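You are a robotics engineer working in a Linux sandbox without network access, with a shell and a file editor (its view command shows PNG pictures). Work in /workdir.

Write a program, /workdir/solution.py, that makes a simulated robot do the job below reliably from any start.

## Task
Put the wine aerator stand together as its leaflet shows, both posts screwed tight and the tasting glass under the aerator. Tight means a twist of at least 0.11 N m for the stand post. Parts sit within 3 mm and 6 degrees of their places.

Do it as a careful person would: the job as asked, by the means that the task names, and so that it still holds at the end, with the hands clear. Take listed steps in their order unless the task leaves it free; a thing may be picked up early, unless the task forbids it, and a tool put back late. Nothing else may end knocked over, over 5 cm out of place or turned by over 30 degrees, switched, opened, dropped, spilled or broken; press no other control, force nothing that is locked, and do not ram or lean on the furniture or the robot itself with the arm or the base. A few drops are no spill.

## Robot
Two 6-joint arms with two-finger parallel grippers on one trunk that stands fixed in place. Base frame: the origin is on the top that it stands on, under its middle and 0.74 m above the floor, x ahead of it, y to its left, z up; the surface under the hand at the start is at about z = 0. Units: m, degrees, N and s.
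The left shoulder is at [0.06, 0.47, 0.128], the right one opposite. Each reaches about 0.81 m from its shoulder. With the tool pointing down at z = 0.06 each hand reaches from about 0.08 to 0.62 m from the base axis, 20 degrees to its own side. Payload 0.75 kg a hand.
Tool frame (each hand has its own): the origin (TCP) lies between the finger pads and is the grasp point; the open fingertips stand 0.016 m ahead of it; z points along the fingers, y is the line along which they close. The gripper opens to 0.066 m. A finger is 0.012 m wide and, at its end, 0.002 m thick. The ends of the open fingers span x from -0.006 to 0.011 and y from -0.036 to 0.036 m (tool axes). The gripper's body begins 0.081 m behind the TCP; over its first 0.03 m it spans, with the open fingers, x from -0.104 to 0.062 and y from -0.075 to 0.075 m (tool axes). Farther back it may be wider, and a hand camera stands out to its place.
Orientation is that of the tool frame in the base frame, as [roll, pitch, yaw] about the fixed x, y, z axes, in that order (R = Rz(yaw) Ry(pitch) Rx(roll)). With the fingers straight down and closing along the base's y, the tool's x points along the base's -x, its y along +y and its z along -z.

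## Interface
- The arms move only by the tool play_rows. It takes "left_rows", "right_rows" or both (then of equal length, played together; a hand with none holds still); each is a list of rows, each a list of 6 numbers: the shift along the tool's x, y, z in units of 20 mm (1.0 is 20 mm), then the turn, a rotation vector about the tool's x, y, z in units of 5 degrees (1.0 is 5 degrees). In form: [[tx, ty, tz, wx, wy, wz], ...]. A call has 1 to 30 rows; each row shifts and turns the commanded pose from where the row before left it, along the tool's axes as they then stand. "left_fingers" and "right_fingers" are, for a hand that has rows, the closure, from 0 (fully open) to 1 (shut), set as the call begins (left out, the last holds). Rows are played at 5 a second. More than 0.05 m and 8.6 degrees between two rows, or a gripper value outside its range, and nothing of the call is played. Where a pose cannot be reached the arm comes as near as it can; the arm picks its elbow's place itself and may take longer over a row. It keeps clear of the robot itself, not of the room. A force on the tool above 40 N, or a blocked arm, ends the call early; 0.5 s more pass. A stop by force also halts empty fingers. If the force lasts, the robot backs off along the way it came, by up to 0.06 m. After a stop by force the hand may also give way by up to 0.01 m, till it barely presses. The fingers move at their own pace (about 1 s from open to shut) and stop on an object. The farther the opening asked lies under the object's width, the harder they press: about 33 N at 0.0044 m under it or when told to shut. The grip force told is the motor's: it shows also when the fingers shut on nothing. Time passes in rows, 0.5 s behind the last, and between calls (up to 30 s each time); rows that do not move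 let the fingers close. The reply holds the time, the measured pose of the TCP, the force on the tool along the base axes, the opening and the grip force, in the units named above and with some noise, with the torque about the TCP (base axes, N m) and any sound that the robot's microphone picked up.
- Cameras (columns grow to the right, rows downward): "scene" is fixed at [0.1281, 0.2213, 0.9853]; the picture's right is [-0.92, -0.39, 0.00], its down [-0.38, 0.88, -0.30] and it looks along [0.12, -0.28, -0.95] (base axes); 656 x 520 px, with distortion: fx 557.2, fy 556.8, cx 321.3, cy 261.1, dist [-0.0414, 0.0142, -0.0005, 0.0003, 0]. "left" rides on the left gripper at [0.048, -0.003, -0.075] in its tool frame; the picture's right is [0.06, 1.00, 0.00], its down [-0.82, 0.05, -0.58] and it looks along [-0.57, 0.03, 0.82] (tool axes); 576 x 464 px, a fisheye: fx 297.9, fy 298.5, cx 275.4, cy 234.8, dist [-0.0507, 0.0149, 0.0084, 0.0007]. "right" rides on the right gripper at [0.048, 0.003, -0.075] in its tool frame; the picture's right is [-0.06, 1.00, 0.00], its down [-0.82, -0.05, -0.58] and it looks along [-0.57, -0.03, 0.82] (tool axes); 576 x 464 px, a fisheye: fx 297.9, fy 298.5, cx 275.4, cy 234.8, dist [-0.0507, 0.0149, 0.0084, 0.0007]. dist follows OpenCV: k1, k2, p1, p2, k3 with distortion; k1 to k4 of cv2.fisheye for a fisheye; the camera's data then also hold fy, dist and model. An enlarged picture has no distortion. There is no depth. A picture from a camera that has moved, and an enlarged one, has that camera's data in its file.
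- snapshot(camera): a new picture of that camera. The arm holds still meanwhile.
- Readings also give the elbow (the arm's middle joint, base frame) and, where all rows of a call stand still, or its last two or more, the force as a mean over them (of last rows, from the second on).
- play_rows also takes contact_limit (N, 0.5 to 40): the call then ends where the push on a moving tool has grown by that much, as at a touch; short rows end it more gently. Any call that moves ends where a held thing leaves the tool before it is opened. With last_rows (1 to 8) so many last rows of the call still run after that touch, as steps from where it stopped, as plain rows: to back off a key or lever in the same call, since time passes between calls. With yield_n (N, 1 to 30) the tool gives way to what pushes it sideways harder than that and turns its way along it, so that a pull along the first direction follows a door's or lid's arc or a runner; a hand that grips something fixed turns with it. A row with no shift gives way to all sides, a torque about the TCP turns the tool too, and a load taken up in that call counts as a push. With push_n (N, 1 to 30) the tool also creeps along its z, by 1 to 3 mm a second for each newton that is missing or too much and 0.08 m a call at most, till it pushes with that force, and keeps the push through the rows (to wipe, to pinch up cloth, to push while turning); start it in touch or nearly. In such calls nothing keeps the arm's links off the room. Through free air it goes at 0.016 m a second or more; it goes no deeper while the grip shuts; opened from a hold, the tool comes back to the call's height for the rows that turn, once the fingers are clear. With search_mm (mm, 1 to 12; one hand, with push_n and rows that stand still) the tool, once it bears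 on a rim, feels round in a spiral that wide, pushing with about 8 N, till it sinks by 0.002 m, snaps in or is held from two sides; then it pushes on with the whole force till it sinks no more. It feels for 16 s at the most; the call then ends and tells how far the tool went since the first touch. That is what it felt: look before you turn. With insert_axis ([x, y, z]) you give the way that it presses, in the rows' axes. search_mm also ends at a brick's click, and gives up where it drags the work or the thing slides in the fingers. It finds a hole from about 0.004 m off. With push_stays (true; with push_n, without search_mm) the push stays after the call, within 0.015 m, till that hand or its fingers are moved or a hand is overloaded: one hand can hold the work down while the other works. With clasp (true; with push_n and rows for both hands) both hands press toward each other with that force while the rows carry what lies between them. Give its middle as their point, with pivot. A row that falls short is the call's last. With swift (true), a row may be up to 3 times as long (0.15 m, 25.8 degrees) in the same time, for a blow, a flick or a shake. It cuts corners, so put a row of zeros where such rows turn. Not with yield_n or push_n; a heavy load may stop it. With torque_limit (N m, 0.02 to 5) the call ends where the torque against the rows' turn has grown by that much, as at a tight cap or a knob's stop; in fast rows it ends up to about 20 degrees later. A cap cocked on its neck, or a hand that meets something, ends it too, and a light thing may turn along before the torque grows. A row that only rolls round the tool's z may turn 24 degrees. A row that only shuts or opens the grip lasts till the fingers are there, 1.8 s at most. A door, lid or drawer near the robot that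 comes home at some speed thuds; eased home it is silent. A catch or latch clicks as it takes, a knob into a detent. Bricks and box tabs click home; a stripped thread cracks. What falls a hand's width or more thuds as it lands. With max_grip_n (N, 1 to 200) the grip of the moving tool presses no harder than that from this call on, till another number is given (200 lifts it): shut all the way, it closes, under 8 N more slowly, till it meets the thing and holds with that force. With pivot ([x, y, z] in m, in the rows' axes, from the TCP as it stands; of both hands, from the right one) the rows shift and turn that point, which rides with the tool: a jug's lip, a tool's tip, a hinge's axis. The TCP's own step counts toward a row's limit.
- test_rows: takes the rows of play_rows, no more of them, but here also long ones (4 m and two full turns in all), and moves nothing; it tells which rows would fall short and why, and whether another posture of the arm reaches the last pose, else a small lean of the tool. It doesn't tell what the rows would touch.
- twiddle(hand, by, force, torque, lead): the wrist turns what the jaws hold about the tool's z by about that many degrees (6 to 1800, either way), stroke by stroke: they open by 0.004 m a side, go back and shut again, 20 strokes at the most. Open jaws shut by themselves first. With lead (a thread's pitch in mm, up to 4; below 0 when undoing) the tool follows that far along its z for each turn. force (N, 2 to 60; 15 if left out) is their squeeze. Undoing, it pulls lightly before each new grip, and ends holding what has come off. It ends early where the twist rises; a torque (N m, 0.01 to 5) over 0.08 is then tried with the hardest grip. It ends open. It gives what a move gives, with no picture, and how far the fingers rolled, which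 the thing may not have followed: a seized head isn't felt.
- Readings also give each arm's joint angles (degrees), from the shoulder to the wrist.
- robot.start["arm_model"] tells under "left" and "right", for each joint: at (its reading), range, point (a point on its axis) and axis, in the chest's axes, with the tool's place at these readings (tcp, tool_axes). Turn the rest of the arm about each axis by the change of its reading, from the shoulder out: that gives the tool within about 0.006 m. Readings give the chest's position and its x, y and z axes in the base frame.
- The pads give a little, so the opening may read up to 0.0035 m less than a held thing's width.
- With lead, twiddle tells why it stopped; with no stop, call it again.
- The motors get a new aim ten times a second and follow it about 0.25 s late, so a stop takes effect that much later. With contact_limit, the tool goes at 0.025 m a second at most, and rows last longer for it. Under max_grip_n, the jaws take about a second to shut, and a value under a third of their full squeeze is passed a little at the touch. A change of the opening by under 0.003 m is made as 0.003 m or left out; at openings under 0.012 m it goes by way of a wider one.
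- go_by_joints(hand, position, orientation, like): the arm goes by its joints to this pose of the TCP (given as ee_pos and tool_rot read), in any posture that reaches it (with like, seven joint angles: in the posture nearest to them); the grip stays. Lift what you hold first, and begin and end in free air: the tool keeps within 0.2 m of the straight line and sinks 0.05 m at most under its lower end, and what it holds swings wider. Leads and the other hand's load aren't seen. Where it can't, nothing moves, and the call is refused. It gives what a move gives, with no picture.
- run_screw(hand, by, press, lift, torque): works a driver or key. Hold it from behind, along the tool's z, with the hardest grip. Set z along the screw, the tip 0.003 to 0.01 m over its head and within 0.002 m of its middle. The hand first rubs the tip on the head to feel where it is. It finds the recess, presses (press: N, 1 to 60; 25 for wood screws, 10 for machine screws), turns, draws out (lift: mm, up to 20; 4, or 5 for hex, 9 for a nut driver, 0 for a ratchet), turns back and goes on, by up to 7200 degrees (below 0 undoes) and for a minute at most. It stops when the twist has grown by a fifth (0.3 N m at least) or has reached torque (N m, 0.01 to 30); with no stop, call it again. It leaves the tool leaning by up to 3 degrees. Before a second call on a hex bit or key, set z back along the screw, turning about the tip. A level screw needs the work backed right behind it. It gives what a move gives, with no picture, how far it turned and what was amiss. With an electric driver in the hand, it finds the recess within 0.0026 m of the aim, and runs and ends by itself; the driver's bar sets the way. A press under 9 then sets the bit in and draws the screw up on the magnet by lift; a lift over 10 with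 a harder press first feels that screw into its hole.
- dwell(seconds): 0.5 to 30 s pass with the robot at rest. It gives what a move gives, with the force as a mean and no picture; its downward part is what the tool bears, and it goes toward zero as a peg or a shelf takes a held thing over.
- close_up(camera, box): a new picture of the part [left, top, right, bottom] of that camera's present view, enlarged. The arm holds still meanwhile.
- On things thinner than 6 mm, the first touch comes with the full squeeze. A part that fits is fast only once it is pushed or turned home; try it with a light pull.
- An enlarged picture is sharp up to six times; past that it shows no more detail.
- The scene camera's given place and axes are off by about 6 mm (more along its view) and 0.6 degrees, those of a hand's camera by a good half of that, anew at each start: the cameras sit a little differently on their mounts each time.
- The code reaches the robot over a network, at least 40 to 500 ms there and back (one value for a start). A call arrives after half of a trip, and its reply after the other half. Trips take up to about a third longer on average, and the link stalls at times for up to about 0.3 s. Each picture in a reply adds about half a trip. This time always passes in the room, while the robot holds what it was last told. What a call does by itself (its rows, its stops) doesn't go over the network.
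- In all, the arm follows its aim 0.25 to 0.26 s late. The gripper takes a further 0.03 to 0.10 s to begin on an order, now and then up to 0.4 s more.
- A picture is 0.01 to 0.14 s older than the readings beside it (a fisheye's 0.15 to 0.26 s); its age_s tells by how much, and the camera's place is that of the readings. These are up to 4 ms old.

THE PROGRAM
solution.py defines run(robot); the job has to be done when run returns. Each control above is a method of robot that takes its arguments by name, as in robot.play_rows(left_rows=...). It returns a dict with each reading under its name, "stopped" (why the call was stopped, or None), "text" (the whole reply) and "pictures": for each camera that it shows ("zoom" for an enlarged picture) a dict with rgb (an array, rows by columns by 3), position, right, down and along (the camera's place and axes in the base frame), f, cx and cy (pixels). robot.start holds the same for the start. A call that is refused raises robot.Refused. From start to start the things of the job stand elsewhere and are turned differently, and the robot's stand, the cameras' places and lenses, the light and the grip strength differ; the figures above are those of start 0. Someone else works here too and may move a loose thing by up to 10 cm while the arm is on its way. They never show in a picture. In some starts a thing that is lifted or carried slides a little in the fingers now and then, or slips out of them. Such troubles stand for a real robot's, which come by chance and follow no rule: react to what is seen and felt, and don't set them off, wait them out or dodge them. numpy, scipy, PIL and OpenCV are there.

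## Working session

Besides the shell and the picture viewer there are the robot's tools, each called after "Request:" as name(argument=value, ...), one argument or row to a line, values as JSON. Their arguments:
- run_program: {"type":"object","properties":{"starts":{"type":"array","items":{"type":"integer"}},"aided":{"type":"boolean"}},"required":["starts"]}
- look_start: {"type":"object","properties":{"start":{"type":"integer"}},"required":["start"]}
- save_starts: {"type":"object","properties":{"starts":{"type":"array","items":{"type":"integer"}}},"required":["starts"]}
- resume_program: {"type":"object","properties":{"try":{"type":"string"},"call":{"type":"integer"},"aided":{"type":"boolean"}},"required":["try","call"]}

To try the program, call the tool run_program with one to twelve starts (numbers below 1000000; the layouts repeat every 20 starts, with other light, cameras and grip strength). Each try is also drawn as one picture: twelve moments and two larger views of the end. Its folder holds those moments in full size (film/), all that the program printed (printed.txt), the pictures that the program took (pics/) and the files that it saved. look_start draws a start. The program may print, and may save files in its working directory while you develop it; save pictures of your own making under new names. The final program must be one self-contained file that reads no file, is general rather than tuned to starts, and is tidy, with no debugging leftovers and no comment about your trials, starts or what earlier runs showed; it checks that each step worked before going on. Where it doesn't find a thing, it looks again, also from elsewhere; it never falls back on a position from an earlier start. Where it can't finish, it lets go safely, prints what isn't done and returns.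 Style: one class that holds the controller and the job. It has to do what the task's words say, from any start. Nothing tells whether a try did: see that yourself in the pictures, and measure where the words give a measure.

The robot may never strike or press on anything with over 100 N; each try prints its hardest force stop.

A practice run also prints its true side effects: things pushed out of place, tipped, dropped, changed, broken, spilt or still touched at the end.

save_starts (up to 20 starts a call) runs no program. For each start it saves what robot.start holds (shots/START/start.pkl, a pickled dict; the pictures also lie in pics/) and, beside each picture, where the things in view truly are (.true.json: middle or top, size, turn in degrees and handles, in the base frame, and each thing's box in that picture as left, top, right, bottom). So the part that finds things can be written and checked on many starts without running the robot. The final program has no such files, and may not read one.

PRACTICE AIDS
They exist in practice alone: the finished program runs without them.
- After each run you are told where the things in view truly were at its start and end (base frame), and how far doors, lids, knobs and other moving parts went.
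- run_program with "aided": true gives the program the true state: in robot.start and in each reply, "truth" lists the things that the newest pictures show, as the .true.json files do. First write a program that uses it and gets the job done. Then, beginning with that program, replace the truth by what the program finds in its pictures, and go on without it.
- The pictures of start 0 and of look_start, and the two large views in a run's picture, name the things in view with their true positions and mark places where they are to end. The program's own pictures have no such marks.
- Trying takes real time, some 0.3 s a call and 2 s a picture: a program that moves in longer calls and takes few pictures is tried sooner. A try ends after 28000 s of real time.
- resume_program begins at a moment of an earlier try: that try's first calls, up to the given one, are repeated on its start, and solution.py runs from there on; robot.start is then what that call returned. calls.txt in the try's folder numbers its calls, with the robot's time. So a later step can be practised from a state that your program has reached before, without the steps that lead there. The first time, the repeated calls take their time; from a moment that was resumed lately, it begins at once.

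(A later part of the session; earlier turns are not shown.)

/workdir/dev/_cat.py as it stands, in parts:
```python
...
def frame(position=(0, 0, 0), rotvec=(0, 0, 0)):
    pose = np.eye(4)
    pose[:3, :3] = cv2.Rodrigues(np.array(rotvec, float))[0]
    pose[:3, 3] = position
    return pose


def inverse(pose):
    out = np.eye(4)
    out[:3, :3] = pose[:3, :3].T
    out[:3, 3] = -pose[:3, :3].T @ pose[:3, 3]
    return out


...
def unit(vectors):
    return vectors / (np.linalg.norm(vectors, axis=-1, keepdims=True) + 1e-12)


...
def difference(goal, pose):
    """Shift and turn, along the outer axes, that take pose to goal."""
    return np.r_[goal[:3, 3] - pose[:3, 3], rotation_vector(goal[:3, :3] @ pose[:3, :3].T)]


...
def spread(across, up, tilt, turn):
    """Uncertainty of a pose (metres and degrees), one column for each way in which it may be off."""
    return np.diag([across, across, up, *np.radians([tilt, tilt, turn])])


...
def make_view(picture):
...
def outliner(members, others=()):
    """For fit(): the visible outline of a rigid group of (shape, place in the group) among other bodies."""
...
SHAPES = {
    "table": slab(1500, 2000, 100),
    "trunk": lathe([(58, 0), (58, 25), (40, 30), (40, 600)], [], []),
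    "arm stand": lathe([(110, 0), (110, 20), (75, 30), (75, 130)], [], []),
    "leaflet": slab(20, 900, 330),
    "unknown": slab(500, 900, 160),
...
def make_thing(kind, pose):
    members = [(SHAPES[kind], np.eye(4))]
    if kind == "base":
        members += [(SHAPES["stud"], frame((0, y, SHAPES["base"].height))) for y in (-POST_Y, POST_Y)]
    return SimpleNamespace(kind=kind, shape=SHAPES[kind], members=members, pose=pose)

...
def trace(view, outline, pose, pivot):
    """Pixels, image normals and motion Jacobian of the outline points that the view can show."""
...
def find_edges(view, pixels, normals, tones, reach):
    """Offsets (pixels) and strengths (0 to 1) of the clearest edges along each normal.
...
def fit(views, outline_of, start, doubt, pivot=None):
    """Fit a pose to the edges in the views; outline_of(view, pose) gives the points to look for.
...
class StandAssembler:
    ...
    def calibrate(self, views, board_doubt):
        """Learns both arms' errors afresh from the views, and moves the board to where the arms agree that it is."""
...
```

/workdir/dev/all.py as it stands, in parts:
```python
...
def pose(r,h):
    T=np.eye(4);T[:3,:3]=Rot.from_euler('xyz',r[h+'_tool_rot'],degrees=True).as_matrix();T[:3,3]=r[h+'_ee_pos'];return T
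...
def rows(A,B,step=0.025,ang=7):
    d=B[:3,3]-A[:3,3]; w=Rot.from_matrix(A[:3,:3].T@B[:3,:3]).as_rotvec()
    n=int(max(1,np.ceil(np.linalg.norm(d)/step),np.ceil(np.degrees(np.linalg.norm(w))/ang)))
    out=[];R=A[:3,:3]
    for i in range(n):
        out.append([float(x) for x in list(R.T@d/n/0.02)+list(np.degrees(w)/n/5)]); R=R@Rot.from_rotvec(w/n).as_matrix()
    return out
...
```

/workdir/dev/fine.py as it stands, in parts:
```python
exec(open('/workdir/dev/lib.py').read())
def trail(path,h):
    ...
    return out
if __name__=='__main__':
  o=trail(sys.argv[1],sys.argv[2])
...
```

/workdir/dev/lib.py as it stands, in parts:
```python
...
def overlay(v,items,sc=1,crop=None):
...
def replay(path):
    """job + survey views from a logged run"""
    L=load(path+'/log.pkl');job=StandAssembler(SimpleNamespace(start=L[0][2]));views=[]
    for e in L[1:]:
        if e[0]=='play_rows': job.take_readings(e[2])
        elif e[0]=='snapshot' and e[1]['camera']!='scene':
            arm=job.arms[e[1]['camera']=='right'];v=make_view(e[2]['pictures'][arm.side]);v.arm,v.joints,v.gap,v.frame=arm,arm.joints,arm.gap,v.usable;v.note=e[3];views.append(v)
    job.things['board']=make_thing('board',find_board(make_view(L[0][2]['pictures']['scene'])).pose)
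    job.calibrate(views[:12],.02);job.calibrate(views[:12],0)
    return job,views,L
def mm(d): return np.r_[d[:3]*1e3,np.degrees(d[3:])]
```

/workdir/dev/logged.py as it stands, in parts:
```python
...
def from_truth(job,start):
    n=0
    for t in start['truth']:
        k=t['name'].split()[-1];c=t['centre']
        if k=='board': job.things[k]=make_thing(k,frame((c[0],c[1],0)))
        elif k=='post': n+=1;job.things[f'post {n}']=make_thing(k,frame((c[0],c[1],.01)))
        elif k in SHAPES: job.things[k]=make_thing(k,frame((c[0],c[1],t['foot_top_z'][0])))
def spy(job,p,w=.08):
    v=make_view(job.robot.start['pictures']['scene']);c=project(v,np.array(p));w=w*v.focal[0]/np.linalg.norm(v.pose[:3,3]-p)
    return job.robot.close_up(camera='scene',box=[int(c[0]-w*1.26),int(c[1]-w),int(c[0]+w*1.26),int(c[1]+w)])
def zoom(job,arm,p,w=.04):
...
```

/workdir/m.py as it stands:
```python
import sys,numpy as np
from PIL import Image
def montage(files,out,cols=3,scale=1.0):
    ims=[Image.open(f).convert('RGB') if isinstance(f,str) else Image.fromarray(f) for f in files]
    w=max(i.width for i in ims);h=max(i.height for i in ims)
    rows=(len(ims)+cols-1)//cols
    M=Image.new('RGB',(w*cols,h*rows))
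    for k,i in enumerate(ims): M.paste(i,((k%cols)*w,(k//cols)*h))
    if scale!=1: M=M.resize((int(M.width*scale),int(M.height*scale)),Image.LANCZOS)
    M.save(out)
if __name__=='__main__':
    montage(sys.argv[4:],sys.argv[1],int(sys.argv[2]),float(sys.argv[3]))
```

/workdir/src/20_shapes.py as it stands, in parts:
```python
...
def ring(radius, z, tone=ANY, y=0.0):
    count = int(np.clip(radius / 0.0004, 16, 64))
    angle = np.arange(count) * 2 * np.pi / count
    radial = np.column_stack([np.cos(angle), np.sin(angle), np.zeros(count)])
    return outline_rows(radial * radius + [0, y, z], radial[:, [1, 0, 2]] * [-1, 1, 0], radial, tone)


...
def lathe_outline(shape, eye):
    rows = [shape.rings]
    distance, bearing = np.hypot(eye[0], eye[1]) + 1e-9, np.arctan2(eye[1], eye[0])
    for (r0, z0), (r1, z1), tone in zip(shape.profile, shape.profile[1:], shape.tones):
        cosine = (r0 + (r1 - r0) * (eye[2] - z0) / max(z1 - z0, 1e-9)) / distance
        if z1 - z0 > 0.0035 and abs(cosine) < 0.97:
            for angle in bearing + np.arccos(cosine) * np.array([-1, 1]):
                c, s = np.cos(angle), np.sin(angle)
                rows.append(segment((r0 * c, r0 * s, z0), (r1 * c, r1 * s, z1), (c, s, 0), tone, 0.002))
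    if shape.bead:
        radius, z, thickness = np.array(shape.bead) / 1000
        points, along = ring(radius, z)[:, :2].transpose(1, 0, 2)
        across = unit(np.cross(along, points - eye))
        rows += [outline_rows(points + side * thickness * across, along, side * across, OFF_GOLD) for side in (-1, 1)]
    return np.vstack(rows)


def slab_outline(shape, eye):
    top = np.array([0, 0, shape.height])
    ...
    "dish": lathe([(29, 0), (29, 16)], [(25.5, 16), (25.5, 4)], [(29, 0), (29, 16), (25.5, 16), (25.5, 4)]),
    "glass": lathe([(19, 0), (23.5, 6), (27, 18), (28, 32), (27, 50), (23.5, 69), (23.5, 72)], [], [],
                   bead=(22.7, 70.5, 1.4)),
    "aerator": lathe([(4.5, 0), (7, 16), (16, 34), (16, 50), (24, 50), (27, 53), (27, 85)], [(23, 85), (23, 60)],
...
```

Request:
run_program(
  starts=[3],
  aided=true,
)

```text
start 3: the program ran to its end; ended at 452 s after 214 calls; force stops 0; side effects: none; picture: runs/015_start3/film.png
truly, at the start (base frame, m): steel drip dish middle [0.288, 0.186, 0.018], turned 96.0 degrees; stemless tasting glass middle [0.183, 0.145, 0.046], turned 70.0 degrees; oak bridge middle [0.429, -0.23, 0.026], turned -90.0 degrees; wine aerator middle [0.206, -0.009, 0.053], turned -123.0 degrees; sediment strainer middle [0.197, -0.265, 0.023], turned -153.0 degrees; stand post middle [0.414, 0.17, 0.084], turned -90.0 degrees; stand post middle [0.414, 0.255, 0.084], turned -90.0 degrees; slate stand base middle [0.324, 0.0, 0.024], turned -90.0 degrees; aerator stand work board middle [0.344, 0.0, 0.031], turned -90.0 degrees; aerator stand leaflet middle [0.632, -0.084, 0.133], turned -92.0 degrees
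truly, at the end (base frame, m): steel drip dish middle [0.288, 0.186, 0.018], turned 96.0 degrees; stemless tasting glass middle [0.183, 0.145, 0.046], turned 70.0 degrees; oak bridge middle [0.429, -0.23, 0.026], turned -90.0 degrees; wine aerator middle [0.206, -0.009, 0.053], turned -123.0 degrees; sediment strainer middle [0.197, -0.265, 0.023], turned -153.0 degrees; stand post middle [0.414, 0.17, 0.084], turned -90.0 degrees; stand post middle [0.414, 0.255, 0.084], turned -90.0 degrees; aerator stand leaflet middle [0.632, -0.084, 0.133], turned -92.0 degrees; aerator stand work board middle [0.344, 0.0, 0.031], turned -90.0 degrees; slate stand base middle [0.324, 0.0, 0.024], turned -90.0 degrees; sealed tea tin middle [0.154, 0.645, 0.011], turned -90.0 degrees; chocolate carton middle [0.034, 0.645, 0.01], turned -90.0 degrees
post 1 5
dish 5
glass 5
base 5
aerator 5
strainer 5
block 5
bridge 5
```

```bash
cd /workdir; cat > dev/dims3.py <<'E'
exec(open('/workdir/dev/lib.py').read())
def close_views():
    job,views,L=replay('runs/015_start3')
    for t in L[0][2]['truth']:
        k=t['name'].split()[-1];c=t['centre']
        if k=='board': job.things[k]=make_thing(k,frame((c[0],c[1],0)))
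        elif k=='post': job.things['post 1' if c[1]<.2 else 'post 2']=make_thing(k,frame((c[0],c[1],.01)))
        elif k in SHAPES: job.things[k]=make_thing(k,frame((c[0],c[1],t['foot_top_z'][0])))
    job.things['block']=make_thing('block',job.things['base'].pose@frame((-.04,-.17,0)))
    nominal=[v.pose for v in [make_view(e[2]['pictures'][e[1]['camera']]) for e in L if e[0]=='snapshot']]
    job.calibrate(views,0)
    Z=[make_view(e[2]['pictures']['zoom']) for e in L if e[0]=='close_up'];out={}
    for v,n,z in zip(views[12:],nominal[12:],Z):
        z.pose=v.pose@inverse(n)@z.pose;out.setdefault(v.note,[]).append((v,z))
    return job,out
if __name__=='__main__':
  job,out=close_views();ims=[]
  for name in sys.argv[1:]:
    t=job.things[name];of=outliner(t.members);zs=[z for v,z in out[name]]
    f=fit([v for v,z in out[name]],of,t.pose,spread(.002,.0001,0,0 if t.shape.round else 1));print(name,f.score,mm(difference(f.pose,t.pose)))
    ims+=[cv2.resize(overlay(z,[(of,f.pose)]),(576,464)) for z in zs[:4]]
  montage(ims,'v/a.png',4,.85)
E
python3 dev/dims3.py "post 1" dish glass strainer
```

```text
post 1 0.5593643118243954 [0.39 0.54 0.21 0.   0.   0.  ]
dish 0.39955544832477496 [-0.24  0.84  0.38  0.    0.    0.  ]
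glass 0.26892597796958817 [-0.62  0.62 -0.01  0.    0.    0.  ]
strainer 0.50279084281616 [-0.27 -0.36  0.36  0.    0.    0.  ]
```

View /workdir/v/a.png

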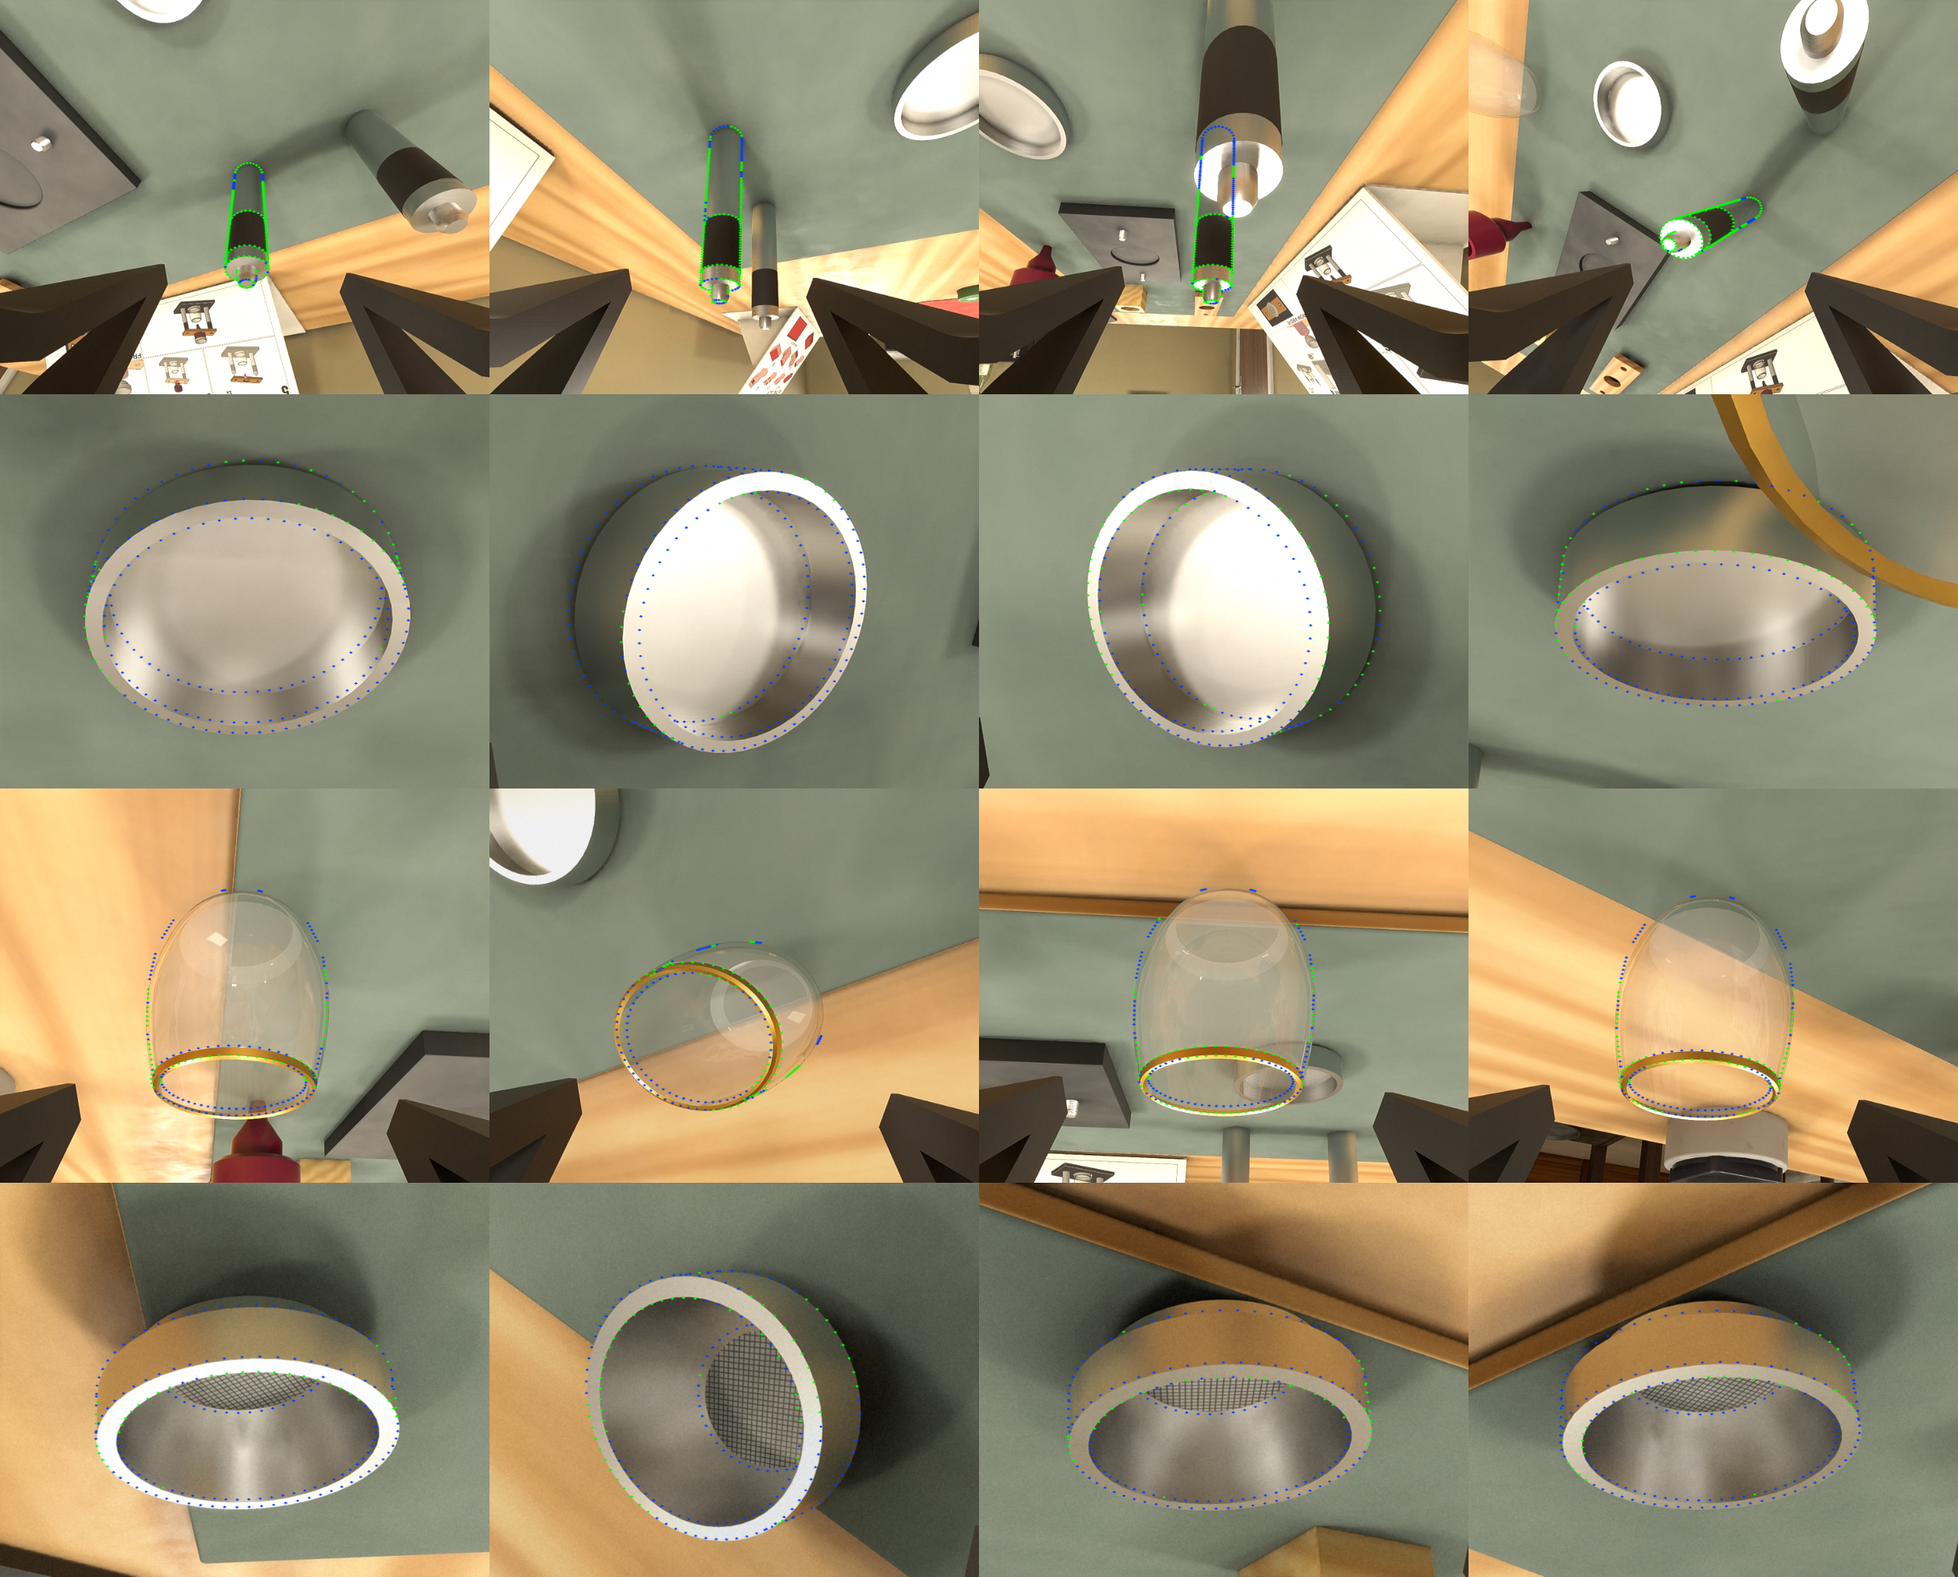

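```bash
cd /workdir; python3 - <<'E'
s=open('/workdir/src/20_shapes.py').read()
old=s[s.index("    if shape.bead:\n        radius, z, thickness"):s.index("    return np.vstack(rows)\n\n\ndef slab_outline")]
s=s.replace(old,'''    if shape.band:
        inner, outer, low, high = np.array(shape.band) / 1000
        for radius, z in (inner, low), (inner, high), (outer, low), (outer, high):
            edge = ring(radius, z)
            facing = np.sum(unit(eye - edge[:, 0]) * edge[:, 2], 1) * (1 if radius == outer else -1)
            rows.append(edge[(facing > 0.3) | ((eye[2] > z) == (z == high))])
''')
s=s.replace("bead=(22.7, 70.5, 1.4)","band=(22.3, 24, 69, 72)").replace("bead","band")
s=s.replace("[(19, 0), (23.5, 6), (27, 18), (28, 32), (27, 50), (23.5, 69), (23.5, 72)]","[(17, 0), (21, 5), (24.5, 13), (27, 24), (27.8, 34), (27.2, 46), (25.6, 58), (23.5, 69), (23.5, 72)]")
open('/workdir/src/20_shapes.py','w').write(s)
E
cat > dev/dims4.py <<'E'
exec(open('/workdir/dev/dims3.py').read().split("if __name__")[0])
job,out=close_views()
def refine(name,V,T0,reach):
    t=job.things[name];of=outliner(t.members);rows=[]
    for v in V:
        f=fit([v],of,T0,spread(.0004,.0004,0,0));o=of(v,f.pose);o,p,n,m=trace(v,o,f.pose,T0[:3,3])
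        sc=np.linalg.norm(m[:,:3],axis=1).mean()/1000
        off,st=find_edges(v,p,n,o[:,3],max(3,reach*sc));w=st*np.exp(-.5*(off/sc/reach*1.5)**2);j=w.argmax(1);i=np.arange(len(j))
        P=o[:,0];rad=unit(P*[1,1,0])@f.pose[:3,:3].T;r=np.hypot(P[:,0],P[:,1])*1e3
        rows.append(np.c_[r,P[:,2]*1e3,abs(o[:,1,2])>.05,np.sum(m[:,:3]*rad,1)/1e3/sc,m[:,:3]@f.pose[:3,2]/1e3/sc,off[i,j]/sc,w[i,j]])
    R=np.vstack(rows);print(name)
    ring_=R[R[:,2]==0]
    for r,z in np.unique(ring_[:,:2].round(1),axis=0):
        g=ring_[(abs(ring_[:,0]-r)<.06)&(abs(ring_[:,1]-z)<.06)];x=np.zeros(2)
        for s in(1,.5,.3,.2,.2):
            e=g[:,5]-g[:,3:5]@x;w=g[:,6]/(1+(e/s)**2);A=g[:,3:5];x=np.linalg.solve(A.T@(A*w[:,None])+.05*np.eye(2),A.T@(w*g[:,5]))
        print('  ring',r,z,'->',x+[r,z],'w %.2f'%w.mean(),len(g))
    s=R[R[:,2]==1];o=[]
    for z in np.arange(0,150,8):
        g=s[(s[:,1]>=z)&(s[:,1]<z+8)&(s[:,6]>.15)]
        if len(g)>5:o.append('%d:%.1f%+.1f'%(g[:,1].mean(),g[:,0].mean(),np.median(g[:,5]/g[:,3])))
    print('  side',*o)
for name in sys.argv[1:]:
    t=job.things[name];f=fit([v for v,z in out[name]],outliner(t.members),t.pose,spread(.002,.001,0,0));print(name,'%.2f'%f.score,mm(difference(f.pose,t.pose)))
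    refine(name,[z for v,z in out[name]],f.pose,1.5)
E
python3 dev/dims4.py "post 1" dish glass strainer aerator; python3 dev/dims3.py aerator base block bridge
```

```text
post 1 0.57 [0.36 0.56 0.5  0.   0.   0.  ]
post 1
  ring 3.5 147.0 -> [  3.51 147.12] w 0.48 80
  ring 11.0 0.0 -> [10.88 -0.03] w 0.35 73
  ring 11.0 135.0 -> [ 11.06 135.1 ] w 0.57 120
  ring 11.1 85.0 -> [11.22 85.01] w 0.76 75
  ring 11.1 125.0 -> [ 11.23 125.04] w 0.71 75
  side 3:11.0-0.3 12:11.0-0.4 20:11.0-0.1 28:11.0-0.1 36:11.0-0.1 44:11.0-0.1 52:11.0-0.0 60:11.0-0.0 68:11.0-0.0 77:11.0-0.1 84:11.0+0.1 91:11.1+0.1 99:11.1+0.1 108:11.1+0.1 116:11.1+0.1 123:11.1+0.2 131:11.0-0.0 139:4.8+0.1
dish 0.43 [-0.28  0.91  0.75  0.    0.    0.  ]
dish
  ring 25.5 4.0 -> [25.92  4.02] w 0.33 162
  ring 25.5 16.0 -> [25.94 15.98] w 0.52 315
  ring 29.0 0.0 -> [28.79  0.81] w 0.24 150
  ring 29.0 16.0 -> [29.02 15.97] w 0.75 320
  side 4:29.0-0.0 12:29.0-0.1
glass 0.36 [-0.8   0.53  0.78  0.    0.    0.  ]
glass
  ring 22.3 69.0 -> [23.21 69.92] w 0.24 118
  ring 22.3 72.0 -> [22.07 71.91] w 0.53 275
  ring 24.0 69.0 -> [24.16 69.15] w 0.75 81
  ring 24.0 72.0 -> [23.95 71.99] w 0.55 300
  side 6:21.4-0.2 11:23.6-0.1 19:26.0-0.7 28:27.3-0.3 36:27.7-0.1 44:27.3-0.1 52:26.4+0.1 60:25.2+0.0 66:23.9-0.1
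strainer 0.52 [-0.28 -0.33  0.55  0.    0.    0.  ]
strainer
  ring 17.0 4.0 -> [15.97  3.37] w 0.34 95
  ring 24.0 26.0 -> [24.42 26.01] w 0.70 300
  ring 28.0 14.0 -> [27.96 13.92] w 0.56 152
  ring 28.0 26.0 -> [28.01 26.  ] w 0.68 320
  side 15:28.0-0.1 20:28.0-0.3 24:28.0-0.1
aerator 0.60 [-0.47 -0.18  0.59  0.    0.    0.  ]
aerator
  ring 4.5 0.0 -> [ 4.78 -0.18] w 0.36 35
  ring 23.0 85.0 -> [23.11 85.01] w 0.88 285
  ring 27.0 53.0 -> [26.9  53.71] w 0.49 149
  ring 27.0 85.0 -> [27.01 84.98] w 0.72 320
  side 3:5.1+0.0 12:6.4-0.1 19:8.8-0.0 27:12.8-0.0 33:15.5-0.0 54:27.0-0.1 58:27.0-0.1 67:27.0-0.1 75:27.0-0.1 82:27.0-0.0
aerator 0.5837116398563864 [-0.46 -0.15  0.42  0.    0.    0.  ]
base 0.5532569846556092 [-0.    0.02  0.04  0.    0.    0.02]
block 0.5357228412769409 [-0.29 -0.37  0.11  0.    0.   -0.01]
bridge 0.6145471322475273 [ 0.28 -0.48  0.2   0.    0.    0.01]
```

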